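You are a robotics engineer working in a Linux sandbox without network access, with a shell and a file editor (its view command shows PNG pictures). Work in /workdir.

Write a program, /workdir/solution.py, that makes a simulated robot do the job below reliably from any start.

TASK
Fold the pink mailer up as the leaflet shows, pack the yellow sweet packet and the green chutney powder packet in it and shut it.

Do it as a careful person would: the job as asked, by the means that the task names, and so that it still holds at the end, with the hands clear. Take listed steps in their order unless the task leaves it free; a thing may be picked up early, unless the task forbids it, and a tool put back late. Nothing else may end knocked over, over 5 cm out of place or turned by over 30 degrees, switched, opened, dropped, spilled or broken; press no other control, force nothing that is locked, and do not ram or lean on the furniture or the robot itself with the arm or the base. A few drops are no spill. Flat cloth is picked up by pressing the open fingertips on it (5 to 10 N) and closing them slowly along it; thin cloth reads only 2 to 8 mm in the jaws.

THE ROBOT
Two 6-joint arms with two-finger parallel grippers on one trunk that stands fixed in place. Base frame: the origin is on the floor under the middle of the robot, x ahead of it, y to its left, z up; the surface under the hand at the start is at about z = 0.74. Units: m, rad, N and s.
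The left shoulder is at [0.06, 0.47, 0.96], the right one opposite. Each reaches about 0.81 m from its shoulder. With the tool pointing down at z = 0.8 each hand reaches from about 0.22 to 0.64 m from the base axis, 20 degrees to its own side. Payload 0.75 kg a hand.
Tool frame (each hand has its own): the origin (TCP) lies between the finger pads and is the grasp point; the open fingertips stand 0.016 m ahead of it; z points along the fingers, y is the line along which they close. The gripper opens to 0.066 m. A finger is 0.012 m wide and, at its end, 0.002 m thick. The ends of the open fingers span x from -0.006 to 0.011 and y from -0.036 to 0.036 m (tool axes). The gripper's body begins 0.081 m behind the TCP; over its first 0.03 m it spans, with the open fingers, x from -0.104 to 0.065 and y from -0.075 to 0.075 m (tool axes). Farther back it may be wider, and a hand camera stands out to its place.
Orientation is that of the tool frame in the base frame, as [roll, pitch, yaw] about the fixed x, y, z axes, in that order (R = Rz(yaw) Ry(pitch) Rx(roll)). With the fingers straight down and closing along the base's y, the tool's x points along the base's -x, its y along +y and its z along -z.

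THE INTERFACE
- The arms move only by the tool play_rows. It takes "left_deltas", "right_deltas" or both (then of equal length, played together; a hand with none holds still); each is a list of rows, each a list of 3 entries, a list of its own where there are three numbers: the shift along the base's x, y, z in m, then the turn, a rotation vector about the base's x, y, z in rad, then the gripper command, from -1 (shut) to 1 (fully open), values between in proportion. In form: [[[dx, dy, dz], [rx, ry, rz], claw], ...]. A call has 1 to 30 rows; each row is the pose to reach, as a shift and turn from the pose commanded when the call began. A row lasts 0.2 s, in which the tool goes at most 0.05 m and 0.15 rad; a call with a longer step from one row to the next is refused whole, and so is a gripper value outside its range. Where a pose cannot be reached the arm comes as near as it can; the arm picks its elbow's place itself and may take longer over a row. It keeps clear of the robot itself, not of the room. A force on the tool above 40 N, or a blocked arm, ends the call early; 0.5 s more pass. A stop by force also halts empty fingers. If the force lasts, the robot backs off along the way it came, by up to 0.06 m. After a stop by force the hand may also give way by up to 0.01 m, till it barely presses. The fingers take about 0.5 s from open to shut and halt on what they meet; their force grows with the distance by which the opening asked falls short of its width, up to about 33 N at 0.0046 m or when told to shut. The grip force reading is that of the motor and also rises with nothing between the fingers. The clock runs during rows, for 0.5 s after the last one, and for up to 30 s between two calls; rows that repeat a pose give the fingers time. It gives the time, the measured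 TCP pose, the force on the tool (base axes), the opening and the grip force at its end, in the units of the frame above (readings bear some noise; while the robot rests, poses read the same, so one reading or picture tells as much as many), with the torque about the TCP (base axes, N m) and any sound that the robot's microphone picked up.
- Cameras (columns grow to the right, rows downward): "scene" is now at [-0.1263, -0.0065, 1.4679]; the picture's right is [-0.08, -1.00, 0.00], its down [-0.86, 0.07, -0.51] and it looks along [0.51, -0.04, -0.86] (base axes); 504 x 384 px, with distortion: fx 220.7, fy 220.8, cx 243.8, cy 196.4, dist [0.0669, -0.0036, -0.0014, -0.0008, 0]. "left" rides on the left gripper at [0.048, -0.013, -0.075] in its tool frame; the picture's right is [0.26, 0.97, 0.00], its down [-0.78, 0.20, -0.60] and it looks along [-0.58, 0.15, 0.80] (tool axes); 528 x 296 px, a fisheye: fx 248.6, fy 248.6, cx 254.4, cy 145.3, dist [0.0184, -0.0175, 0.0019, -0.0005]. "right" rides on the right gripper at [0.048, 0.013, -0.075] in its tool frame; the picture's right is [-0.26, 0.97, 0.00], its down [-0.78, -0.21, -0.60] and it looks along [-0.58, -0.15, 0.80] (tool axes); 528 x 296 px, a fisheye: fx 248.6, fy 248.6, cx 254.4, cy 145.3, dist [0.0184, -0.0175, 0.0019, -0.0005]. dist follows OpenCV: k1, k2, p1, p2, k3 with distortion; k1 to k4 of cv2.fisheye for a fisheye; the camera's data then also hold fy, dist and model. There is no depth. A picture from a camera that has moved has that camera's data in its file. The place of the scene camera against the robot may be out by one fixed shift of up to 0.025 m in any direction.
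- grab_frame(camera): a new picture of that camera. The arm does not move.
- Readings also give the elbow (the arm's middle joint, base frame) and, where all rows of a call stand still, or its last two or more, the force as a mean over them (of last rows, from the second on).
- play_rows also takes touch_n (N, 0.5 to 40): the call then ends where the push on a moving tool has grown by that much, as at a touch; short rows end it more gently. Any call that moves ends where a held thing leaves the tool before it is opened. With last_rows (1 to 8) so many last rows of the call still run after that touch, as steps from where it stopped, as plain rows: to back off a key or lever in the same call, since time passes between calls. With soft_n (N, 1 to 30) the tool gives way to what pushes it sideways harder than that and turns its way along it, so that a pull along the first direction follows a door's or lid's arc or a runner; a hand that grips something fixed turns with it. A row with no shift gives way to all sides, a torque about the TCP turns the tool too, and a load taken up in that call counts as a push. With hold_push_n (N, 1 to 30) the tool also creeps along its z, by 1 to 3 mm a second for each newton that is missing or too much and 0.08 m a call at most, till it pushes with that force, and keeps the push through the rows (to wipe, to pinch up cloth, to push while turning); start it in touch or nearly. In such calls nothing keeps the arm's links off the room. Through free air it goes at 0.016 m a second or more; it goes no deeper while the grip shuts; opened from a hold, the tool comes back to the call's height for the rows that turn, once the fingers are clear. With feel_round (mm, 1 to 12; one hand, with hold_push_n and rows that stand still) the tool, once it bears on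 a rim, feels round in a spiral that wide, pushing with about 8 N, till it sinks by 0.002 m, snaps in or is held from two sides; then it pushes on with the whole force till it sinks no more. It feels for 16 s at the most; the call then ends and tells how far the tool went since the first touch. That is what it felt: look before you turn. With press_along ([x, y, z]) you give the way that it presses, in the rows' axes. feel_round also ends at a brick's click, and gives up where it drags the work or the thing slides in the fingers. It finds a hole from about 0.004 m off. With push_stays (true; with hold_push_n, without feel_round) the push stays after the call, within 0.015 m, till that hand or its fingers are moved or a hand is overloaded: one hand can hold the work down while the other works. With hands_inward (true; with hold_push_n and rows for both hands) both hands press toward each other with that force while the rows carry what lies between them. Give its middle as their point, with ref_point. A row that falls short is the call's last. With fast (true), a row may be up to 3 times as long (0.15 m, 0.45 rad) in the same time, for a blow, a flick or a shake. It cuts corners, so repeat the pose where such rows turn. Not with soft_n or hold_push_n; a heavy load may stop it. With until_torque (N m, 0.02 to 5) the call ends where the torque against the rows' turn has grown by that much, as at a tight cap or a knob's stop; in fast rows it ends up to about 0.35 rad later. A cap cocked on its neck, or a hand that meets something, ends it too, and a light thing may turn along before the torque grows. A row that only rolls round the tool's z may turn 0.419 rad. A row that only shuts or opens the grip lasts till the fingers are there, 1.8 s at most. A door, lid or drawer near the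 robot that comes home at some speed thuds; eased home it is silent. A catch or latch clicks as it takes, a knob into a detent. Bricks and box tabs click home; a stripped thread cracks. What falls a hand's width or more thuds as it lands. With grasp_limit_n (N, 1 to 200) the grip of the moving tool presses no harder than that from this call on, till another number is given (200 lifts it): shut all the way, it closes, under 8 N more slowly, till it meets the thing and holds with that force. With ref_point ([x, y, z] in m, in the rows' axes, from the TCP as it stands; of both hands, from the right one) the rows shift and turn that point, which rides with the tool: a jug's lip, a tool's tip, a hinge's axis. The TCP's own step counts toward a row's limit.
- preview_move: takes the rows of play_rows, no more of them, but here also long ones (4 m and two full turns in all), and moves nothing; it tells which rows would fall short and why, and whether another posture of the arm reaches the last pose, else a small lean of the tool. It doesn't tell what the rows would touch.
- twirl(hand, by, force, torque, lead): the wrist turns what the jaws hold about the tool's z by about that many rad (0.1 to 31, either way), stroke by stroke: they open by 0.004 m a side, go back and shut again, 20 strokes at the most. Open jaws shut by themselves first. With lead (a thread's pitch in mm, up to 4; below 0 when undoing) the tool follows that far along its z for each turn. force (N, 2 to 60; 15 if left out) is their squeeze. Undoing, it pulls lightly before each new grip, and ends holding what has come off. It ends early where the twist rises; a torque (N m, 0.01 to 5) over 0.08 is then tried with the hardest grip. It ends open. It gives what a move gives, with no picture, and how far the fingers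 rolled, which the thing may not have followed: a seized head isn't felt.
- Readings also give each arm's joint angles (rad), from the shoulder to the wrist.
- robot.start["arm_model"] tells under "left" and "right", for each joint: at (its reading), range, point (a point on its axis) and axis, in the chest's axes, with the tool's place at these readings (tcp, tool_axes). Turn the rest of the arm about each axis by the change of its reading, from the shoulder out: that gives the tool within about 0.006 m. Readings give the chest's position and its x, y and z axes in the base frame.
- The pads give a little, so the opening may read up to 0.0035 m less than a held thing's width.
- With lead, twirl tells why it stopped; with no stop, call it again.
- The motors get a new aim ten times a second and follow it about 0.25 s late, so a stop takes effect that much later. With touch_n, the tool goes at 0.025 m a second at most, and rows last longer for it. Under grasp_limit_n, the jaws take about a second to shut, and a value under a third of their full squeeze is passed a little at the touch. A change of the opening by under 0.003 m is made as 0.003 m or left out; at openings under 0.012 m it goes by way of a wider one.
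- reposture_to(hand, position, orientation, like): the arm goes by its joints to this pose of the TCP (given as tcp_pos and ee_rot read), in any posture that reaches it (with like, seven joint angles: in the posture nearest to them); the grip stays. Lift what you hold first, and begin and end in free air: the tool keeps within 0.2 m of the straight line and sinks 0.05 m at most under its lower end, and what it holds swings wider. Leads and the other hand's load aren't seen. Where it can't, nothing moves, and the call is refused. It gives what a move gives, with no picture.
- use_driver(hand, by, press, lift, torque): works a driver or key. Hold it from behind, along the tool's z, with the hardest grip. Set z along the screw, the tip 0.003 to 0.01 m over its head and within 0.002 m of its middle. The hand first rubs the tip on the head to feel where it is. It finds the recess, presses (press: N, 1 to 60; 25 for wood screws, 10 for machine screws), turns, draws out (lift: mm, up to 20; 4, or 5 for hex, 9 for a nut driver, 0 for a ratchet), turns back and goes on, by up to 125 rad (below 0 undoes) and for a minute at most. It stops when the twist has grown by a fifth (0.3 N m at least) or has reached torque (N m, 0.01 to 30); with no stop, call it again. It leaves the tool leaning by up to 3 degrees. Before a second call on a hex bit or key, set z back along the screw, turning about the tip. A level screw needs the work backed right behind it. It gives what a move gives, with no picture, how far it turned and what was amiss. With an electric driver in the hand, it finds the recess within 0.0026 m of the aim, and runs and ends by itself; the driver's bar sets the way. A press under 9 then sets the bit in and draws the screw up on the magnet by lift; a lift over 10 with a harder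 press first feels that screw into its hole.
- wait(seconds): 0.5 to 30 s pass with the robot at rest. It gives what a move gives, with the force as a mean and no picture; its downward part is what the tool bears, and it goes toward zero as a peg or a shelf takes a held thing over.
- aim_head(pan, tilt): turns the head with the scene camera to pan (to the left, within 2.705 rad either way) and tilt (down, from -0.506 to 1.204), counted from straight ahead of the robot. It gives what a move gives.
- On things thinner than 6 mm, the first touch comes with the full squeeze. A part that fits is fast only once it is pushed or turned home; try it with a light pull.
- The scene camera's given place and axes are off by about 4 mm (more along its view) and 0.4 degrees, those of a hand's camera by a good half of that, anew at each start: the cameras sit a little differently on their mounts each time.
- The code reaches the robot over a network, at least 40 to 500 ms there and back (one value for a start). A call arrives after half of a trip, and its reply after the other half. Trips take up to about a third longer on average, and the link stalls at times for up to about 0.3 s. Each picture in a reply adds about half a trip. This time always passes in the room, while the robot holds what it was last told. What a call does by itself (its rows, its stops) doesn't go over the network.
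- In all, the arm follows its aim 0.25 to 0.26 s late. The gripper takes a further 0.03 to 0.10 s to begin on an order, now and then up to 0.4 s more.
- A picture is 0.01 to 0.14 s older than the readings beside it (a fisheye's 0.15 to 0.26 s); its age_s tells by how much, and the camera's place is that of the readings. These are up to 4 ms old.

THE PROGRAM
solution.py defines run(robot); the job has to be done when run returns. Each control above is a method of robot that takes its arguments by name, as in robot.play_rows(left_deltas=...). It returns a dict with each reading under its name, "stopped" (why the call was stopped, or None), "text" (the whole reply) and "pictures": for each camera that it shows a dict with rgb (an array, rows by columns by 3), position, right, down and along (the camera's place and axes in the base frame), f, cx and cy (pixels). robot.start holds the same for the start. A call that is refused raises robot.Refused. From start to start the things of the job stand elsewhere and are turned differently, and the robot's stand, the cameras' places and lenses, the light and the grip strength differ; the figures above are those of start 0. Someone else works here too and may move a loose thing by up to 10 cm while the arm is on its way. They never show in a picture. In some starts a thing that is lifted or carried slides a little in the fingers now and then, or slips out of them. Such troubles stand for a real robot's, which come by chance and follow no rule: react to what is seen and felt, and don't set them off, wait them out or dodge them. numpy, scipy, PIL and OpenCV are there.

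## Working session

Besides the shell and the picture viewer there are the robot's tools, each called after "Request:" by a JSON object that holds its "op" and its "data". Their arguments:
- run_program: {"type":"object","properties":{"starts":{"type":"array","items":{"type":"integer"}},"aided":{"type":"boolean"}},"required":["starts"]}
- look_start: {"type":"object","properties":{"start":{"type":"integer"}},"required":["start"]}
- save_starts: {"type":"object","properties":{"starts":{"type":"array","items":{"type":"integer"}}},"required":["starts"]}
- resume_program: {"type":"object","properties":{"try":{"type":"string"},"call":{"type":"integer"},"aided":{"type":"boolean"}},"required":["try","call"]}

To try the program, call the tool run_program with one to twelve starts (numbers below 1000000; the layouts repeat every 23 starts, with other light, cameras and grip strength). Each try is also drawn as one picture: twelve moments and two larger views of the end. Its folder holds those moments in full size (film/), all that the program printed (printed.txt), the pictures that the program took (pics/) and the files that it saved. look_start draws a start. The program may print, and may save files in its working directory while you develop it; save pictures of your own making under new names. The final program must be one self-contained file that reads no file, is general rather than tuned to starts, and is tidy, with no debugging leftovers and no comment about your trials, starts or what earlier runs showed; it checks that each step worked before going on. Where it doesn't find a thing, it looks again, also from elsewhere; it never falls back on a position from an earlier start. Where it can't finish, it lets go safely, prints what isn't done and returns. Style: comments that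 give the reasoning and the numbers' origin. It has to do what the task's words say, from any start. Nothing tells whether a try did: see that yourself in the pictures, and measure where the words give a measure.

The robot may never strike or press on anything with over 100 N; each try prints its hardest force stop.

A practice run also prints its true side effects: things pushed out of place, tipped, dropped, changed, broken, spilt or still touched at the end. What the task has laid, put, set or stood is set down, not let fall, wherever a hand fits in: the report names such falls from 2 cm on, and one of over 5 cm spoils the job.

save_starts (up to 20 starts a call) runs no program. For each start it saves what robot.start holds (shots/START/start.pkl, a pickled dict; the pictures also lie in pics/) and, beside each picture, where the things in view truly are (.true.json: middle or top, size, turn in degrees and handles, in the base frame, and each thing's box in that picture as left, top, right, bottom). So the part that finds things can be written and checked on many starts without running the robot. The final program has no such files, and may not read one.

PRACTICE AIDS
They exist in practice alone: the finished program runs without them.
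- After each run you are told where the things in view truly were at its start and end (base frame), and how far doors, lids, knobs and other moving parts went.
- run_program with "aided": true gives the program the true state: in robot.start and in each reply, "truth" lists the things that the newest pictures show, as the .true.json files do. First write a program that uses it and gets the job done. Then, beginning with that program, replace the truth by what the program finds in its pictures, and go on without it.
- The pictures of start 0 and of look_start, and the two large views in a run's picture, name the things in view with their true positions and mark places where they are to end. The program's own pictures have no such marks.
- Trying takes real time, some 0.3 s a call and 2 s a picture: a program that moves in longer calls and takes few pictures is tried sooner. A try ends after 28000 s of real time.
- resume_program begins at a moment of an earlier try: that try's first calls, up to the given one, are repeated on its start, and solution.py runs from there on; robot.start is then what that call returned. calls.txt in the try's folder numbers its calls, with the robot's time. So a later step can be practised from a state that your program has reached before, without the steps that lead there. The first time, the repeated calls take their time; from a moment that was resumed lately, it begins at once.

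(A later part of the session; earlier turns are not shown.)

```bash
cd /workdir && cat src/i_body.py
```

```text
# ------------------------------------------------------------------------------------ the box's body

# A crease that is held at an angle for 10 s springs back to 0.6 of it. From there it can be opened by
# about 16 degrees and stays where it is left. So a wall that is to stand upright is bent to 153 degrees.
OVERBEND = 153
SETTING_TIME = 11


def fork(s, angle, radius, v, pitch=0, dip=0, gap=OPEN, push=0, follow=180):
    """A goal for open jaws that come from the side, the lower fingertip behind the back wall or the lid.

    `radius` counts from the back wall's crease. The tool turns with the wall up to the angle `follow`;
    it points toward the crease by `pitch` and toward the card's outside by `dip`.
    """
    wall = panel("back wall", angle)
    R = panel("back wall", min(angle, follow)).R @ turn(U, s * dip) @ swung(s, pitch, 90, 0)
    return tip(wall([WALL_U + radius, s * v, 0 if angle else 3.5]), R, gap, s, push * wall.R[:, 2])


def lift_lid(job, s):
    """Get a finger under the lid by way of its wing, and bend the back wall so far that both stay in the air."""
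    if job.angle("wing", s) + job.angle("back wall") < 7:
        holder = lean(-s, 25, -10, 170)
        job.fly({-s: [tip([170, -s * 45, 70], holder)], s: [tip([180, s * 140, 70], lean(s, 15), OPEN, s)]})
        job.hold(-s, 170, -s * 45, holder)
        job.scoop(s, 180, WING_V, 53.3, top=34, push=4.5)
    holder = lean(-s, 15, 4, 150)
    job.move({s: [tip([178, s * 145, 25], lean(s, 35), OPEN, s), tip([178, s * 145, 8], lean(s, 61), OPEN, s)],
              -s: [job.here(-s, 25 * UP), tip([-15, -s * 20, 30], holder)]}, rest=0)
    job.hold(-s, -15, -s * 20, holder)
    job.move({s: [fork(s, *at) for at in ((0, 121, 140, 0, 29), (0, 121, 112, 0, 29), (8, 121, 105, 0, 24),
                                          (16, 119, 92, 0, 17), (24, 114, 75, 5, 12))]}, step=8)
    raising = [fork(s, *at, 10) for at in ((36, 104, 62, 12), (55, 92, 62, 18), (72, 88, 66, 22), (85, 88, 66, 22))]
    job.move({s: raising}, step=12)
    job.wait(7)
    job.move({s: [*raising[-2::-1], fork(s, 36, 125, 165, 18, 10)]}, step=20)
    job.move({-s: job.lift_off(-s, 50)}, rest=0)
    job.inspect({"back wall": 43, "lid": 0, "flap": 0, sided(s, "wing"): 12, sided(-s, "wing"): 0,
                 "left back ear": 0, "right back ear": 0})
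    require(job.angle("back wall") > 30, "the lid has not stayed up")


def start_front_wall(job, s):
    """Get a finger under the front wall by way of its ear, and bend it enough to leave a gap below its edge."""
    def under(angle, v, dip, force=ZERO):
        point = [-WALL_U, s * v, CARD / 2] + polar(-U, 44, max(angle, 2.5))  # on the table, the tip would jam
        return tip(point, turn(V, 0.85 * angle) @ lean(s, 90 - dip), OPEN, s, force)

    holder = lean(-s, 37, 3, -150)
    job.fly({-s: [tip([-42, -s * 12, 60], holder)], s: [tip([-82, s * 143, 70], lean(s, 15), OPEN, s)]})
    job.hold(-s, -42, -s * 12, holder)
    if job.angle("front ear", s) + job.angle("front wall") < 7:
        job.scoop(s, -82, EAR_V, 50.3, top=34, push=4.2)
    job.move({s: [tip([-100, s * 148, 25], lean(s, 35), OPEN, s), tip([-100, s * 148, 8], lean(s, 61), OPEN, s),
                  under(0, 144, 29)]}, rest=0)
    job.move({s: [under(0, 95, 29)]}, step=8)
    job.move({s: [under(8, 92, 27, 3 * UP), under(20, 91, 23, 3.5 * UP + U), under(32, 91, 20, 3.2 * UP + 1.8 * U)]},
             step=6)
    job.wait(4)
    job.move({s: [under(20, 91, 23), under(10, 94, 27), under(6, 150, 28)]}, step=15, rest=0)
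    job.move({s: [tip([-96, s * 160, 70], lean(s, 30), OPEN, s)], -s: [job.here(-s, 25 * UP)]}, rest=0)
    job.angles.update({"front wall": 15, sided(s, "front ear"): 12, sided(-s, "front ear"): 0})


def fold_front_wall(job, s):
    """Hook a finger under the front wall's edge, raise it and overbend it."""
    def behind(angle, push=0, shift=ZERO):
        """Up to 75 degrees the edge rides on the finger's face; beyond, the fingertip pushes on the wall."""
        tilt, gap = np.interp(angle, (37, 80), (0, 22)), np.interp(angle, (33, 110), (50, 22))
        radius, depth = np.interp(angle, (14, 75, 90), (63, 60, 52)), np.interp(angle, (75, 90), (12, 0))
        point = panel("front wall", angle)([-WALL_U - radius, s * 38, 0]) - depth * UP
        return tip(point + shift, lean(s, tilt, -8, -90), gap, s, polar(-U, push, 90 + max(angle, 50)))

    keep_in_reach(job)
    if job.angle("front wall") < 10:
        start_front_wall(job, s)
    start, holder = min(job.angle("front wall"), 75), lean(-s, 37, 3, -150)
    job.fly({-s: [tip([25, -s * 18, 28], holder)]})
    job.hold(-s, 25, -s * 18, holder, push=13)  # the bent ear will jack the blank up against this hand
    job.fly({s: [behind(start, 0, [-9, 0, 46])]})
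    job.move({s: [behind(start, 0, [-7, 0, -1])]}, rest=0)
    job.move({s: [behind(start, 1), behind(start + 15, 2.8)]}, step=5)
    job.move({s: [behind(angle, max(3, angle / 31)) for angle in np.arange(start + 30, 126, 15)],
              -s: [job.here(-s, force=-13 * UP - 1.5 * U)]}, step=8)
    job.move({s: [behind(angle, angle / 31) for angle in (130, 140, OVERBEND)]}, step=5)
    job.settle(s)
    job.wait(SETTING_TIME)
    job.move({s: [behind(135, 2), behind(110), behind(90), behind(90, 0, -12 * U), behind(90, 0, [-12, 0, 42])]},
             step=12, rest=0)
    job.move({-s: job.lift_off(-s, 75)}, rest=0)
    job.inspect({"front wall": 90, "left front ear": -30, "right front ear": -30})
    require(job.angle("front wall") > 72, "the front wall has not stayed up")


def on_back_wall(s, angle, radius=54, v=72, push=0, off=0):
    """The tool swings as the wall goes over, to keep the gripper's body off the lid."""
    R = swung(s, *[np.interp(angle, (70, OVERBEND), ends) for ends in ((27, 22), (62, 38), (75, 65))])
    return touch(panel("back wall", angle), WALL_U + radius, s * v, R, push, off)


def on_front_wall(s, angle, radius=55, v=70, push=0, off=0):
    return touch(panel("front wall", angle), -WALL_U - radius, s * v, lean(s, 35, 0, 60), push, off)


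def fold_back_wall(job, s):
    """Raise the back wall with open jaws till a fingertip fits behind it, then overbend it with that."""
    def forking(angle, push=0):
        stages = (88, 76, 60, 56), (66, 68, 70, 72), (18, 20, 24, 25), (10, 8, 4, 0)
        return fork(s, angle, *[np.interp(angle, (28, 45, 65, 90), values) for values in stages], 54, push, 95)

    keep_in_reach(job)
    start = np.clip(job.angle("back wall") - 12, 28, 62)
    holder = lean(-s, 50, 0, 70)  # on the far side flap: the lid sweeps over all of the bottom
    job.fly({-s: [tip([0, -s * 160, 90], holder), tip([0, -s * 142, 40], holder)],
             s: [tip([-30, s * 190, 110], lean(s, 30), OPEN), fork(s, start, 110, 175, 18, 10, 54)]})
    job.hold(-s, 0, -s * 142, holder, push=17)
    job.move({s: [forking(max(angle, start)) for angle in (28, 45, 65, 90)]}, step=12)
    job.move({s: [forking(angle, 2.5) for angle in (105, 120, 130)]}, step=8)
    job.wait(3)
    job.move({s: [*map(forking, (110, 90, 75, 62)), fork(s, 62, 90, 165, 25, 0, 54)]}, step=15, rest=0)
    job.move({s: [on_back_wall(s, 66, 70, 150, off=10), on_back_wall(s, 66, off=6)]}, rest=0)
    job.move({s: [on_back_wall(s, angle, push=(angle - 60) / 20) for angle in (75, 90, 105, 120, 130, 140)]}, step=8)
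    job.move({s: [on_back_wall(s, OVERBEND, push=5)]}, step=5)
    job.settle(s)
    job.wait(SETTING_TIME)
    job.move({s: [*[on_back_wall(s, angle, push=max(0, angle - 110) / 15) for angle in (135, 120, 105, 90, 80)],
                  on_back_wall(s, 80, 70, 160, off=8)]}, step=15, rest=0)
    job.move({s: [job.here(s, 60 * UP + 30 * s * V)], -s: job.lift_off(-s, 50)}, rest=0)
    job.inspect({"back wall": 91, "left back ear": -25, "right back ear": -25})
    require(job.angle("back wall") > 72, "the back wall has not stayed up")


def ear_tool(s, end, angle):
    """The tool swings a little as it goes, to keep its body off the platform and off the lid."""
    if end == "back":
        return swung(s, np.interp(angle, (-30, 150), (5, -25)), 54, 8)
    return swung(s, np.interp(angle, (-30, 60), (8, -7)), 57, 81)


def between_ears(s):
    return tip([0, s * 170, 60], ear_tool(s, "back", 0))


def fold_ear(job, s, end):
    """Get the shut fingertips behind an ear, which the wall's folding has bent back, sweep it in and overbend it."""
    name, wall, outward = sided(s, f"{end} ear"), job.angle(f"{end} wall"), U if end == "back" else -U

    def on_ear(angle, push=0, off=0):
        face = panel(name, wall if angle < 100 else min(wall, 86), angle)
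        radius = np.interp(angle, (0, 60), (33, 38))
        return touch(face, (WALL_U + 22) * outward[0], s * (EAR_V + radius), ear_tool(s, end, angle), push, off)

    start = min(job.angle(name), 20)
    edge = panel(name, wall, start)((WALL_U + 25) * outward + s * 138 * V)
    R = ear_tool(s, end, start)
    behind = edge + 21 * outward  # any nearer, the fingers' taper would jam on the ear's edge
    job.move({s: [tip(behind + s * 30 * V + 15 * UP, R), tip(behind + s * 15 * V, R)]}, rest=0)
    job.move({s: [tip(behind - s * 14 * V, R)]}, step=10)
    job.move({s: [on_ear(angle, 1.4) for angle in np.linspace(start, 90, 7)]}, step=7)
    # In front, the fingers' taper bends the ear farther than their tips go.
    job.move({s: [on_ear(angle, 1.8) for angle in (105, 120, 135, 156 if end == "back" else 148)]}, step=8)
    job.wait(SETTING_TIME)
    job.move({s: [*[on_ear(angle) for angle in (120, 100, 80, 70)], on_ear(70, off=40)]}, step=15, rest=0)
    job.move({s: [between_ears(s)]}, rest=0)
    job.angles.update({name: 88, f"{end} wall": 78})  # the push also leans the wall out


def right_front_wall(job, s):
    """Set the front wall upright, but no farther, or the inner walls would land on its edge."""
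    if job.angle("front wall") > 88:
        R = on_front_wall(s, 90).pose.R
        way_in = [tip([-60, s * 150, 95], R), tip([-38, s * 92, 92], R), tip([-38, s * 64, 52], R)]
        job.move({s: way_in}, rest=0)
        job.move({s: [tip([-56, s * 64, 52], R, force=-0.6 * U)]}, step=5)
        job.move({s: way_in[::-1]}, rest=0)
    job.move({s: [on_front_wall(s, 72, v=150, off=10), on_front_wall(s, 72, off=4)]}, rest=0)
    for angle, push in ((83, 0.3), (87.5, 0.5)):  # the first stage takes up the soft arm's overshoot
        job.move({s: [on_front_wall(s, angle, push=push)]}, step=4, rest=2)
        job.settle(s)
    job.move({s: [on_front_wall(s, 80, off=3), on_front_wall(s, 80, v=150, off=10)]}, rest=0)
    job.angles["front wall"] = 88


def fold_ears(job, s):
    """Fold in both ears of one side, and after the last ones set the front wall upright."""
    keep_in_reach(job)
    holder = lean(-s, 18, -4, 160)
    job.fly({-s: [tip([-50, -s * 170, 100], lean(-s, 25, -8, 150)), tip([-20, -s * 25, 95], holder)],
             s: [tip([-40, s * 170, 100], lean(s, 25, 0, 90)), tip([-90, s * 175, 90], ear_tool(s, "front", 0))]})
    job.hold(-s, -14, -s * 20, holder)
    if job.angle("front ear", s) <= 60:
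        fold_ear(job, s, "front")
    if job.angle("back ear", s) <= 60 and job.angle("back wall") > 83:
        # The ear of an upright wall would catch on the side flap with its lower edge: lean the wall back.
        R = swung(s, -18, 54, 8)
        job.move({s: [tip([25, s * 125, 50], R), tip([38, s * 76, 40], R)]}, rest=0)
        job.move({s: [tip([59, s * 76, 40], R, force=1.5 * U)]}, step=6)
        job.move({s: [tip([35, s * 76, 42], R), tip([20, s * 130, 55], R), between_ears(s)]}, rest=0)
        job.angles["back wall"] = 79
    if job.angle("back ear", s) <= 60:
        fold_ear(job, s, "back")
    last = job.angle("front ear", -s) > 60
    if last:
        right_front_wall(job, s)
    job.move({-s: [*job.lift_off(-s, 75), tip([-35, -s * 60, 110], holder)]}, rest=0)
    job.inspect({})
    require(min(job.angle("front ear", s), job.angle("back ear", s)) > 60, "an ear has not stayed in")
    require(not last or 84 < job.angle("front wall") < 90.5, "the front wall leans")


def raise_side(job, s):
    """Scoop a side's inner wall, get a finger under it and stand the outer wall up."""
    def under(angle, kink, push=0):
        """The fingertip strokes outward as it lifts, or its friction would buckle the flap."""
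        face = panel(sided(s, "inner wall"), angle, kink / 2, kink / 2)
        return tip(face([0, s * (INNER_V + 31 + angle / 12), 0]), lean(s, 61), OPEN, s, push * face.R[:, 2])

    holder = lean(-s, 12, 0, 160)
    way_in = [tip([-40, -s * 140, 150], lean(-s, 20, 0, 140)), tip([-20, -s * 22, 135], holder)]
    job.fly({-s: way_in,
             s: [tip([-20, s * 190, 150], lean(s, 20, 0, 60), OPEN, s), tip([0, s * 226, 60], lean(s, 15), OPEN, s)]})
    job.hold(-s, -5, -s * 22, holder)
    job.scoop(s, 0, 157, EDGE_V - 157, top=60, push=3.5)
    way_down = (232, 35, 35), (230, 12, 61), (222, 5, 61)
    job.move({s: [tip([0, s * v, w], lean(s, tilt), OPEN, s) for v, w, tilt in way_down]}, rest=0)
    job.move({s: [under(0, 10)]}, step=8)
    job.move({s: [under(angle, 15 + angle / 8, push=0.7 + angle / 180) for angle in (8, 20, 32, 45, 60, 75, 85, 95)]},
             step=12)
    job.wait(10)
    job.move({s: [under(80, 20), under(60, 15), under(42, 12), under(36, 12, 90)]}, step=20, rest=0)
    job.move({-s: [job.here(-s), *way_in[::-1]]}, rest=0)
    job.inspect({sided(s, "outer wall"): 52, sided(s, "wall top"): 10, sided(s, "inner wall"): 10})
    require(job.angle("outer wall", s) > 35, "the side has not stayed up")


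def side_tool(s, tilt):
    return turn(U, -s * tilt) @ lean(s, 0, np.interp(tilt, (12, 33), (-25, 0)))  # upright, it would meet the lid


def rolling(s, outer, top, inner, radius, tilt, push=0, off=0):
    """A goal for the inner fingertip on the inner wall; once that points down, the outer one backs the outer wall."""
    face = panel(sided(s, "inner wall"), outer, top, inner)
    point = face([0, s * (INNER_V + radius), -off])
    gap = 48 if outer + top + inner < 190 else min(OPEN, (93 - s * point[1]) / cos(tilt))
    return tip(point, side_tool(s, tilt), gap, -s, push * face.R[:, 2])


def astride(s, w, gap, press=0, rows=1, v=EAR_V):
    """A goal for the jaws astride a finished side wall."""
    return tip([4, s * v, w], side_tool(s, 3), gap, force=-press * UP, rows=rows)


def before_rolling(s):
    return rolling(s, 48, 5, 10, 100, 45, off=45)


def roll(job, sides, *stages, step=6):
    """A stage is the angles of a side's three creases, the fingertip's radius, the tool's tilt and its push."""
    job.move({s: [rolling(s, *stage) for stage in stages] for s in sides}, step=step)


def side_angles(sides, *angles):
    names = "outer wall", "wall top", "inner wall"
    return {sided(s, name): angle for s in sides for name, angle in zip(names, angles)}


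def crease_sides(job):
    """Bend both inner walls over at once, so that the pushes cancel.

    Straight, they would catch on the wings of an upright lid, so this is done while the back wall still leans.
    """
    job.fly({s: [before_rolling(s)] for s in SIDES})
    roll(job, SIDES, (45, 5, 10, 8, 52, 0, 12), step=25)
    # The crease at the wall's top has to give most, or the tabs will miss their slots:
    # push close to it, and stroke away from it so that friction helps.
    roll(job, SIDES, (52, 8, 15, 7, 52), (70, 10, 15, 7, 50, 0.5), (85, 12, 15, 7, 50, 1.5), (91, 18, 15, 8, 50, 3.5))
    roll(job, SIDES, (91, 35, 15, 10, 48, 4.8), (91, 55, 18, 12, 46, 4.5), (91, 72, 25, 13, 44, 4.2))
    job.wait(8)
    roll(job, SIDES, (90, 50, 28, 9, 46), (70, 38, 26, 9, 50), (45, 38, 26, 9, 50, 0, 8), step=12)
    job.move({s: [before_rolling(s)] for s in SIDES}, rest=0)
    job.inspect(side_angles(SIDES, 52, 40, 28))
    for s in SIDES:
        require(job.angle("wall top", s) + job.angle("inner wall", s) > 30, "an inner wall has not stayed bent")


def right_back_wall(job, s):
    """Set the back wall upright: while it leans, its ears stand so high that the sides cannot close over them."""
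    holder = lean(-s, 5, -10, 165)
    way_in = [tip([-40, -s * 140, 150], lean(-s, 20, 0, 140)), tip([-3, -s * 8, 135], holder)]
    way_round = [tip([0, s * 200, 70], lean(s, 48, 0, 70)), on_back_wall(s, 72, v=175, off=8)]
    job.fly({-s: way_in, s: way_round})
    job.hold(-s, -3, -s * 8, holder)
    job.move({s: [on_back_wall(s, 72, off=4)]})
    job.move({s: [on_back_wall(s, 82, push=0.5), on_back_wall(s, 88, push=0.8)]}, step=5, rest=2)
    job.settle(s)
    job.move({s: [on_back_wall(s, 76, off=3), *way_round[::-1]]}, rest=0)
    job.move({-s: [job.here(-s), *way_in[::-1]]}, rest=0)
    job.inspect({"back wall": 88})
    require(job.angle("back wall") > 83, "the back wall still leans")


def latch(job, s):
    """A light pinch that slides down the double wall draws its two tabs into their slots; tells if both clicked."""
    before = job.clicks
    for _ in range(3):
        job.move({s: [astride(s, 14, 0)]}, rest=3, grasp_limit_n=7)
        job.move({s: [astride(s, 8, 0, 8, rows=4), astride(s, 8, 0, 8, rows=3), astride(s, 6, 0, 13, rows=4)]}, rest=3)
        job.move({s: [astride(s, 7, 18, rows=4)]}, rest=2)
        if job.clicks - before >= 2:
            return True
        job.move({s: [astride(s, 14, 18, rows=2)]})
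    return False


def roll_down(job, sides):
    """Roll inner walls down over the ears and get their tabs into the slots."""
    job.fly({s: [before_rolling(s) if s in sides else astride(s, 95, 26)] for s in SIDES})
    for s in set(SIDES) - set(sides):
        job.move({s: [astride(s, 14, 26), astride(s, 14, 0)]}, step=12, rest=3)  # this hand only holds the box
    roll(job, sides, (36, 40, 22, 10, 50, 0, 4), step=25)
    roll(job, sides, (52, 42, 22, 8, 50), (70, 47, 24, 8, 50, 1.5), (85, 51, 26, 7, 48, 3), (91, 58, 28, 7, 46, 4.5))
    roll(job, sides, (91, 75, 30, 9, 44, 4.5), (91, 95, 30, 13, 42, 4))
    # The creases alone hold a hand 4 mm above its aim at most.
    require(all(job.arms[s].miss()[2] < 7 for s in sides), "an inner wall is caught")
    job.wait(4)
    roll(job, sides, (91, 93, 32, 28, 34, 3), (90, 92, 42, 40, 22, 2.5), (90, 90, 55, 50, 12, 2),
         (90, 88, 68, 53, 6, 2))
    job.wait(6)
    job.move({s: [astride(s, 14, 0, rows=4)] for s in sides}, rest=4)
    for s in sides:
        job.angles.update(side_angles([s], *((90, 80, 100) if latch(job, s) else (52, 57, 50))))
    # Drawn straight up, the fingers would take a wall along that has not caught: they leave the way it opens.
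    way_out = (-1, 66, 16, 5, 32), (-8, 58, 44, 19, 45), (-8, 62, 62, 36, 52), (-5, 77, 78, 46, 52)
    job.move({s: [tip([u, s * v, w], side_tool(s, tilt), gap, -s, rows=3) for u, v, w, tilt, gap in way_out]
              for s in SIDES}, step=12, rest=0)
    job.move({s: [before_rolling(s)] for s in SIDES}, rest=0, grasp_limit_n=200)
    job.inspect({})


def press_home(job, s):
    """A push on the wall's top takes the tabs all the way down; the fingertips lie across it, so as not to slip off."""
    def on_top(w, press=0):
        return tip([0, s * 84.5, w], lean(s, 0, -22, 90), force=-press * UP)

    job.fly({s: [on_top(100)]})
    job.move({s: [on_top(72)]}, step=12)
    job.move({s: [on_top(66), on_top(66, 17)]}, step=5, rest=5)
    job.move({s: job.lift_off(s, 35)}, rest=0)
    job.fly({s: [lookout(s)]})


def roll_sides(job):
    """Close both double walls."""
    def loose():
        return [s for s in SIDES if job.angle("outer wall", s) < 80]

    if loose():
        if job.angle("back wall") < 85:
            right_back_wall(job, 1 if job.place[1] > 0 else -1)
        roll_down(job, loose())
    require(not loose(), "the tabs have missed their slots")
    for s in SIDES:
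        press_home(job, s)
    job.inspect(side_angles(SIDES, 90, 90, 90))
    require(not loose(), "a side has sprung open")
    job.boxed = True
```

```bash
cd /workdir && cat src/b_arm.py src/f_job.py
```

```text
# ------------------------------------------------------------------------------------ the arms

# Links, from the robot's arm model: upper arm (along, across), forearm, wrist to TCP.
UPPER, UPPER_OFFSET, FOREARM, WRIST = 300, 59.5, 300, 199.7
SHOULDER_LIMIT = 1.215  # rad; it, not the length of the arm, limits the reach on the table
FINGERTIP = 16  # ahead of the TCP
OPEN = 66

# The joints are soft and sticky. These figures were fitted to ordered and read joint angles;
# with them a free hand comes to rest within about 1 mm of its aim.
STIFFNESS = 1000 * np.array([43, 265, 227, 78, 37, 10.4])  # N mm per rad
STICTION = np.array([4.9, 1.9, 6.5, 2, 1.8, 4.1]) / 1e3  # rad that a joint stays behind
SHOULDER_STICTION = 22.5e-6  # more of it, per mm of lever of the hand's weight
SAG = np.array([0, 53.6, 34, 95, 41, 0]) / 1e6  # rad per mm of lever of the hand's weight
SHOULDER_SAG = 0.0054  # rad, under the arm's own weight

Goal = namedtuple("Goal", "pose gap force rows")


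def shoulder(s):
    return from_base([0.06, 0.47 * s, 0.96])


def forward(s, q):
    """The TCP's pose for six joint angles, with each joint's axis and a point on it."""
    waist = from_rotvec(-s * q[0] * UP)
    elbow = shoulder(s) + waist @ from_rotvec(q[1] * V) @ [UPPER_OFFSET, 0, UPPER]
    forearm = waist @ from_rotvec((q[1] + q[2]) * V) @ from_rotvec(-s * q[3] * UP)
    wrist = elbow + FOREARM * forearm[:, 2]
    R = forearm @ from_rotvec(q[4] * V) @ from_rotvec(-s * q[5] * UP)
    axes = [-s * UP, waist[:, 1], waist[:, 1], -s * forearm[:, 2], forearm[:, 1], -s * R[:, 2]]
    pivots = [shoulder(s), shoulder(s), elbow, wrist, wrist, wrist]
    return Pose(R, wrist + WRIST * R[:, 2]), np.array(axes), np.array(pivots)


def inverse(s, pose):
    """The joint angles for a pose of the TCP, elbow up and wrist bent the usual way."""
    wrist = pose([0, 0, -WRIST]) - shoulder(s)
    upper, kink = np.hypot(UPPER, UPPER_OFFSET), np.arctan2(UPPER_OFFSET, UPPER)
    bend = np.arccos(np.clip((wrist @ wrist - upper**2 - FOREARM**2) / (2 * upper * FOREARM), -1, 1))
    heading = np.arctan2(wrist[1], wrist[0])
    pitch = (np.arctan2(norm(wrist[:2]), wrist[2])
             - np.arctan2(FOREARM * np.sin(bend), upper + FOREARM * np.cos(bend)))
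    R = (from_rotvec(heading * UP) @ from_rotvec((pitch + bend) * V)).T @ pose.R
    return np.array([-s * heading, pitch - kink, bend + kink, -s * np.arctan2(R[1, 2], R[0, 2]),
                     np.arccos(np.clip(R[2, 2], -1, 1)), -s * np.arctan2(R[2, 1], -R[2, 0])])


def order(s, aim, force=ZERO, heading=np.zeros(6), trim=0):
    """The pose to send so that the joints rest at `aim` while the fingertips exert a force."""
    tool, axes, pivots = forward(s, aim)
    weight_lever = np.cross(axes, tool([0, 0, -80]) - pivots)[:, 2]
    torque = np.cross(axes, tool([0, 0, FINGERTIP]) - pivots) @ force
    q = aim + SAG * weight_lever + STICTION * heading + torque / STIFFNESS + trim
    q[1] += SHOULDER_SAG + SHOULDER_STICTION * abs(weight_lever[1]) * heading[1]
    q[1] = min(q[1], SHOULDER_LIMIT)
    return forward(s, q)[0]


def lean(s, tilt, back=0, roll=0):
    """A tool that points down, its wrist leaning to its own side by `tilt` and toward the lid by `back`.

    `roll` turns the gripper's bulky side: 0 toward the lid, 90 to the other hand, 180 to the robot.
    """
    return turn(V, back) @ turn(U, -s * tilt) @ turn(UP, -s * roll) @ np.diag([-1.0, 1, -1])


def swung(s, swing, tilt, roll):
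    """A tool tilted to its own side and then swung round the upright, wrist toward the lid."""
    return turn(UP, -s * swing) @ lean(s, tilt, 0, roll)


def tip(point, R, gap=0, finger=0, force=ZERO, rows=1):
    """A goal that puts a fingertip (+1 or -1 along the tool's y, 0 for midway) at a point.

    `force` is what the tip is expected to exert there; `rows` the least number of rows to get there.
    """
    return Goal(Pose(R, point - R @ [0, finger * gap / 2, FINGERTIP]), gap, np.asarray(force, float), rows)


class Arm:
    """One arm: its calibration and the state of its soft joints."""

    # Spread of the unknowns: six joint zeros, then shift and turn of the arm's foot and of its camera.
    SPREAD = np.r_[[0.06] * 6, 12, 12, 4, 0.015, 0.015, 1e-4, [2.5] * 3, [0.004] * 3]

    def __init__(self, s):
        self.s = s
        self.errors = np.zeros(len(self.SPREAD))
        self.read = self.aim = None  # the joints as read and as wanted
        self.width = self.gap = OPEN  # the opening as read and as wanted
        self.ordered, self.ordered_gap = None, OPEN  # what the robot was told last
        self.force = ZERO
        self.heading = np.zeros(6)  # which way each joint moved last
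        self.trim = np.zeros(6)

    def foot(self, errors):
        return Pose(p=shoulder(self.s)) @ nudge(errors[6:12]) @ Pose(p=-shoulder(self.s))

    def pose(self, q, errors=None):
        """Where the TCP truly is when the joints read q."""
        errors = self.errors if errors is None else errors
        return self.foot(errors) @ forward(self.s, q + errors[:6])[0]

    def camera(self, q, reported, errors):
        """Where the hand's camera truly is when it is reported at a pose."""
        return self.pose(q, errors) @ nudge(errors[12:]) @ forward(self.s, q)[0].inverse() @ reported

    def joints(self, pose):
        return inverse(self.s, self.foot(self.errors).inverse() @ pose) - self.errors[:6]

    def room(self, pose):
        """How far (rad) a pose is from the nearest joint limit, the stretched elbow or the straight wrist."""
        q = self.joints(pose)
        return min(1.2 - q[1], q[2] - 0.6, 2.95 - abs(q[3]), q[4] - 0.25, 2.15 - q[4], 3.0 - abs(q[5]))

    def reaches(self, pose):
        q = self.joints(pose)
        return q[1] < SHOULDER_LIMIT + 0.02 and norm(self.pose(q).p - pose.p) < 5

    def miss(self):
        """How far the TCP is from its aim, as a vector."""
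        return self.pose(self.read).p - self.pose(self.aim).p

    def order(self):
        return order(self.s, self.aim, self.force, self.heading, self.trim)

    def row(self, pose, gap):
        """An order in the form of `play_rows`."""
        return [((pose.p - self.ordered.p) / 1000).tolist(), to_rotvec(pose.R @ self.ordered.R.T).tolist(),
                float(np.clip(2 * gap / OPEN - 1, -1, 1))]


class Hands:
    """Moves both hands through goals that are given in `frame`."""

    def __init__(self, robot):
        self.robot = robot
        self.arms = {s: Arm(s) for s in SIDES}
        self.frame = Pose()
        self.clicks = 0
        self.adrift = False
        self.note(robot.start)
        self.take_bearings(SIDES)
        self.anchor()
        self.relax()

    def note(self, reply):
        """Take over the readings of a reply."""
        self.clicks += sum(line.count("click") for line in reply["text"].splitlines() if line.startswith("heard"))
        for s, arm in self.arms.items():
            # Joint angles come rounded to 1 mrad, the TCP to 0.1 mm: the latter sharpens the former.
            q = np.delete(reply[HAND[s] + "_joint angles"], 2)
            tool, axes, pivots = forward(s, q)
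            system = np.vstack([np.cross(axes, tool.p - pivots).T / 0.1, np.eye(6) / 0.0005])
            miss = np.r_[(from_base(reply[HAND[s] + "_tcp_pos"]) - tool.p) / 0.1, np.zeros(6)]
            arm.read = q + np.linalg.lstsq(system, miss, rcond=None)[0]
            arm.width = 1000 * reply[HAND[s] + "_grip_width"]
        return reply

    def take_bearings(self, sides):
        """Rows count from the last order, which a stop replaces by one that holds the arm where it is.

        That order can be worked out to 2 mm, which will do till the hands are in free air again.
        """
        for s in sides:
            self.arms[s].ordered = order(s, self.arms[s].read)
        self.adrift = True

    def anchor(self):
        """Make the rows' origin exact by giving both hands their last orders as absolute poses."""
        self.adrift = True
        for s, arm in self.arms.items():
            reply = self.note(self.robot.reposture_to(
                hand=HAND[s], position=((arm.ordered.p + TABLE_HEIGHT * UP) / 1000).tolist(),
                orientation=Rotation.from_matrix(arm.ordered.R).as_euler("xyz").tolist()))
            if reply["stopped"]:
                self.take_bearings([s])
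                raise Setback(reply["stopped"])
        self.adrift = False

    def relax(self):
        """Drop the aims of an unfinished move: both hands stop pushing and rest where they are."""
        for arm in self.arms.values():
            arm.aim, arm.gap = arm.read, arm.ordered_gap
            arm.force, arm.heading, arm.trim = ZERO, np.zeros(6), np.zeros(6)
        self.play({s: [(between(arm.ordered, arm.order(), k / 3), arm.gap) for k in (1, 2, 3)]
                   for s, arm in self.arms.items()})

    def fingertip(self, s, finger=0):
        arm = self.arms[s]
        return (self.frame.inverse() @ arm.pose(arm.read))([0, finger * arm.width / 2, FINGERTIP])

    def here(self, s, shift=ZERO, force=ZERO, gap=None):
        """A goal at, or shifted from, the hand's present aim."""
        arm = self.arms[s]
        pose = Pose(p=shift) @ self.frame.inverse() @ arm.pose(arm.aim)
        return Goal(pose, arm.gap if gap is None else gap, force, 1)

    def move(self, paths, step=25, rest=1, by_joints=False, **options):
        """Play lists of goals, one list a hand, in step with each other; `step` is the way per row."""
        rows = {s: [] for s in paths}
        for k in range(max(map(len, paths.values()))):
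            goals = {s: path[min(k, len(path) - 1)] for s, path in paths.items()}
            ways = {s: self.way(self.arms[s], self.frame @ goal.pose, by_joints) for s, goal in goals.items()}
            count = max(self.rows_needed(self.arms[s], ways[s], goals[s], step) for s in goals)
            for s, goal in goals.items():
                arm = self.arms[s]
                for done in range(count):
                    q, share = ways[s]((done + 1) / count), 1 / (count - done)
                    arm.heading = np.clip(arm.heading + np.clip((q - arm.aim) / 0.001, -1, 1), -1, 1)
                    if arm.force.any() and not goal.force.any():
                        arm.trim = arm.trim * (1 - share)  # a trim found under load ends with the load
                    arm.aim = q
                    arm.force = arm.force + share * (self.frame.R @ goal.force - arm.force)
                    arm.gap += share * (goal.gap - arm.gap)
                    rows[s].append((arm.order(), arm.gap))
        self.play({s: own + own[-1:] * rest for s, own in rows.items()}, **options)

    def fly(self, paths):
        """Move fast through free air, by joints, so that the wrist never has to flip."""
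        self.move(paths, step=40, rest=0, by_joints=True)

    @staticmethod
    def way(arm, end, by_joints):
        """Joint angles as a function of the share of the way that is done."""
        require(arm.reaches(end), "a pose is out of reach")
        q, start = arm.aim, arm.pose(arm.aim)
        if by_joints:
            return lambda share: q + share * (arm.joints(end) - q)
        return lambda share: arm.joints(between(start, end, share))

    def rows_needed(self, arm, way, goal, step):
        """Enough rows to keep under the robot's 0.15 rad a row, and to change the force by 4 N at most."""
        joints = [way(share) for share in np.linspace(0, 1, 5)]
        poses = [arm.pose(q) for q in joints]
        needs = [goal.rows, norm(self.frame.R @ goal.force - arm.force) / 4,
                 4 * abs(np.diff(joints, axis=0)).max() / 0.15]
        for a, b in zip(poses, poses[1:]):
            needs += [4 * norm(b.p - a.p) / step, 4 * norm(to_rotvec(b.R @ a.R.T)) / (0.125 if step > 25 else 0.1)]
        return int(np.ceil(max(needs) - 1e-3))

    def play(self, rows, **options):
        """Send rows of (pose, gap), 30 a call."""
        while any(rows.values()):
            deltas = {HAND[s] + "_deltas": [self.arms[s].row(*row) for row in own[:30]] for s, own in rows.items()}
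            reply = self.note(self.robot.play_rows(**deltas, **options))
            stop = re.search(r"stopped in row (\d+)", reply["text"])
            short = re.search(r"out of reach.*?row (\d+).*?short by ([\d.]+) m", reply["text"])
            done = int((stop or short)[1]) if stop or short else 30
            for s, own in rows.items():
                reached = own[:done - 1 if short else done]
                if reached:
                    self.arms[s].ordered, self.arms[s].ordered_gap = reached[-1]
            if reply["stopped"]:
                self.take_bearings(rows)
                # Card that slides between the fingers also counts as having left them; the steps check their grips.
                require("left the tool" in reply["stopped"], reply["stopped"])
            elif short:
                self.anchor()
                require(float(short[2]) < 0.015, "a pose is out of reach")  # a near miss only costs some force
            rows = {s: own[done:] for s, own in rows.items()}

    def settle(self, *sides):
        """Trim the orders till the hands are within 1 mm of their aims."""
        for _ in range(4):
            rows = {}
            for s in sides:
                arm = self.arms[s]
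                if norm(arm.miss()) > 1:
                    miss = np.where(abs(arm.aim - arm.read) > 0.001, arm.aim - arm.read, 0)
                    # A joint that has to turn back is also helped by the change of its heading.
                    arm.trim = np.clip(arm.trim + np.where(miss * arm.heading > 0, miss, miss / 2), -0.02, 0.02)
                    arm.heading = np.where(miss != 0, np.sign(miss), arm.heading / 2)
                    rows[s] = [(arm.order(), arm.gap)] * 2
            if not rows:
                return
            self.play(rows)

    def wait(self, seconds):
        self.note(self.robot.wait(seconds=seconds))


# ------------------------------------------------------------------------------------ shared moves

# The mailer is folded with its middle this far ahead: nearer, the hands would meet the robot's
# platform at the front wall; farther, they would not get behind the back wall.
WORK_X = 390
HOLD = 20  # N: the holding fingertip's push; with less the blank spins round it


def polar(outward, radius, angle):
    """A vector that is raised from a level direction by an angle."""
    return radius * (cos(angle) * outward + sin(angle) * UP)


def touch(face, u, v, R, push=0, off=0):
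    """A goal for the shut fingertips (12 by 4 mm) against the outside of a folded panel, or `off` it."""
    inward = face.R[:, 2]
    return tip(face([u, v, -off - abs(inward @ R) @ [6, 2, 0]]), R, force=push * inward)


def lookout(s):
    """Where a hand waits between steps: clear of the card in any state, its camera on the mailer."""
    return tip([-10, s * 215, 150], lean(s, 35, 5, 90), OPEN)


class Job(Hands):
    """The hands, together with what is known of the table, the mailer and the packets."""

    def __init__(self, robot):
        super().__init__(robot)
        self.place = None  # of the mailer
        self.angles = {}  # of the creases that have left the table
        self.packets, self.seen_at, self.parking = {}, {}, {}  # by the hand that looks after each packet
        self.work_y = self.leaflet_x = None
        self.boxed = False  # whether all four walls are finished

    def set_place(self, place):
        self.place, self.frame = np.array(place, float), on_table(place)

    def refine(self, views):
        """Fit the mailer's place and creases to some views."""
        names = list(self.angles)

        def model(x):
            return card_faces(x[:3], dict(zip(names, x[3:])))

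        guess = np.r_[self.place, list(self.angles.values())]
        x, _ = fit(views, model, guess, [15, 15, 5] + [8] * len(names), (25, 18, 12, 8, 5, 3, 3))
        self.set_place(x[:3])
        self.angles = dict(zip(names, x[3:]))

    def recheck_creases(self, views):
        """Try each crease at all angles, in case it is not even near the one expected."""
        def cost(change):
            faces = card_faces(self.place, self.angles | change)
            return sum(view.misfit(faces)[0] for view in views)

        for _ in range(4):
            # The smallest panel, an ear, accounts for 350 px or more; noise for 50 at most.
            enough = cost({}) - 150
            changes = [{name: angle} for name in CREASES for angle in range(-30 if "ear" in name else 0, 91, 15)]
            best = min(changes, key=cost) if enough > 0 else {}
            if cost(best) > enough:
                return
            self.angles.update(best)
            self.refine(views)

    def trace_ear(self, view, s, end):
        """Measure an ear by its upper edge: in front of other card, its outline does not show."""
        name, wall = sided(s, f"{end} ear"), self.angle(f"{end} wall")
        edge = RIMS[name][(abs(RIMS[name][:, :2]) > [102, 95]).all(axis=1)]

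        def clarity(angles):
            return sample(view.cut_edges, view.project(self.frame(panel(name, *angles)(edge))), 1).mean()

        best = max(product((wall - 2, wall, wall + 2), range(-36, 121, 2)), key=clarity)
        if clarity(best) > 0.04:  # an edge gives 0.05 or more, shadows and creases 0.03 at most
            self.angles[name] = best[1]

    def look(self, *sides):
        """Measure the mailer with the head's camera and those of some hands; both only look when they are idle."""
        views, idle = [self.eyes.view(s) for s in (*sides, 0)], len(sides) == 2
        head, expected_place, expected_angles = views[-1], self.place, self.angles

        def explain(place):
            self.place, self.angles = place, expected_angles
            self.refine(views)
            if idle:
                self.recheck_creases(views)
            faces = card_faces(self.place, self.angles)
            return sum(np.subtract(*view.misfit(faces)) for view in views)

        cost, place = explain(expected_place), self.place
        if head.share_astray(card_faces(place, self.angles)) > 0.05:
            # Either a panel is not as expected, or somebody has moved the whole mailer.
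            moved = explain(head.search_card(expected_angles)) < cost and norm(self.place - place) > 8
            if not (moved and idle):
                explain(expected_place)  # a busy hand may hide too much to trust the search
                require(not moved, "the mailer has been moved")
        return views

    def inspect(self, expected):
        """Take both hands to their lookouts and measure the mailer, given the angles that a step should leave."""
        self.angles.update(expected)
        self.fly({s: [lookout(s)] for s in SIDES})
        if self.adrift:
            self.anchor()
        self.wait(0.5)  # the fisheyes' pictures lag
        views = self.look(*SIDES)
        for s, view in zip(SIDES, views):
            require(view.share_astray(card_faces(self.place, self.angles)) < 0.06, "the mailer's shape is unclear")
            for end in ("front", "back"):
                if self.angle(f"{end} wall") > 60 and self.angle("outer wall", s) < 15:
                    self.trace_ear(view, s, end)
        for view, (s, packet) in product(views, self.packets.items()):
            place, shown = view.find_packet(packet)
            if shown > 0.85 and norm((place - self.seen_at[s])[:2]) > 30:  # more than these distant views err
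                self.seen_at[s] = place

    def angle(self, name, s=0):
        return self.angles.get(sided(s, name) if s else name, 0)

    def step_aside(self):
        """Take the arms out of the head's view of the table."""
        goals = {s: tip([300, s * 400, 250], lean(s, 0, 0, 60), OPEN) for s in SIDES}
        self.fly({s: [goal._replace(pose=self.frame.inverse() @ goal.pose)] for s, goal in goals.items()})

    def locate(self, packet, first_view):
        """A packet's place, from the first view that shows most of it, or else from the best one."""
        def views():
            yield first_view
            self.step_aside()
            self.wait(0.5)
            yield from (self.eyes.view(s) for s in (0, *SIDES))
            self.fly({s: [lookout(s)] for s in SIDES})
            self.wait(0.5)
            yield from (self.eyes.view(s) for s in (0, *SIDES))

        best = None, 0
        for view in views():
            best = max(best, view.find_packet(packet), key=lambda sighting: sighting[1])
            if best[1] > 0.7:
                break
        require(best[1], f"the {packet.colour} packet is nowhere to be seen")
        return best[0]

    def find_again(self):
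        """After a setback anything may lie elsewhere."""
        self.step_aside()
        view = self.eyes.view()
        if view.share_astray(card_faces(self.place, {})[:1]) > 0.1:  # the bottom alone: the creases are in doubt
            self.set_place(view.search_card(self.angles))
        for s, packet in self.packets.items():
            self.seen_at[s] = self.locate(packet, view)
        self.inspect({})

    def withdraw(self):
        """Let go and take both hands back to their lookouts, wherever a step has left them."""
        for s, arm in self.arms.items():
            if norm(self.here(s).pose.p - lookout(s).pose.p) > 30:
                gap = min(OPEN, arm.width + 8)
                back = -70 * self.here(s).pose.R[:, 2]
                up = max(0, 130 - (self.fingertip(s) + back)[2]) * UP
                self.move({s: [self.here(s, shift, gap=gap)._replace(rows=3) for shift in (ZERO, back, back + up)]},
                          step=15, grasp_limit_n=200)
                self.fly({s: [lookout(s)]})

    def hold(self, s, u, v, R, push=HOLD):
        """Pin the card to the table with the shut fingertips, and see how far that has shifted it."""
        self.move({s: [tip([u, v, 14], R)]}, rest=0)
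        self.move({s: [tip([u, v, 2], R), tip([u, v, 2], R, force=-push * UP)]}, step=5)
        self.look()

    def lift_off(self, s, height):
        """The path on which a hand stops pushing and rises."""
        return [self.here(s), self.here(s, height * UP)]

    def scoop(self, s, u, crease, length, top, push):
        """Bend up a flat panel that points to side s, so that a finger fits under it afterwards.

        A fingertip is too blunt to get under flat card. It pushes on the cut edge, toward the crease,
        and lifts it by friction. The other hand holds the blank and pushes the opposite way.
        """
        R, outward, hinge = lean(s, 15), s * V, np.array([u, s * crease, 0])
        edge = hinge + length * outward
        self.move({s: [tip(edge + 5 * outward + 14 * UP, R, OPEN, s)]}, rest=0)
        for depth in (3, 6):
            self.move({s: [tip(edge + 5 * outward - depth * UP, R, OPEN, s)]}, step=4)
            landed = self.fingertip(s, s) - edge
            if landed[2] > 1 - depth:
                break
        # The arm sticks while its tip is on the table, so the jaw's own motor brings the tip to the edge.
        gap = min(OPEN, OPEN - 2 * (landed @ outward + 1.5) / cos(15))
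        self.move({s: [tip(edge - 1.5 * outward + (landed[2] - 1.5) * UP, R, gap, s, -push * outward, rows=4)],
                   -s: [self.here(-s, force=push * outward - HOLD * UP)]}, rest=2)
        angles = np.linspace(5, top, int(top / 7) + 1)
        self.move({s: [tip(hinge + polar(outward, length - 1.5, a), R, gap, s,
                           polar(outward, -push, a) + polar(outward, 2, a + 90), rows=2) for a in angles],
                   -s: [self.here(-s, force=push * cos(a) * outward - HOLD * UP) for a in angles]}, step=4, rest=4)
        self.move({s: [tip(hinge + polar(outward, length + 3, top - 8), R, gap, s, rows=3)],
                   -s: [self.here(-s, force=-HOLD * UP)]})
```

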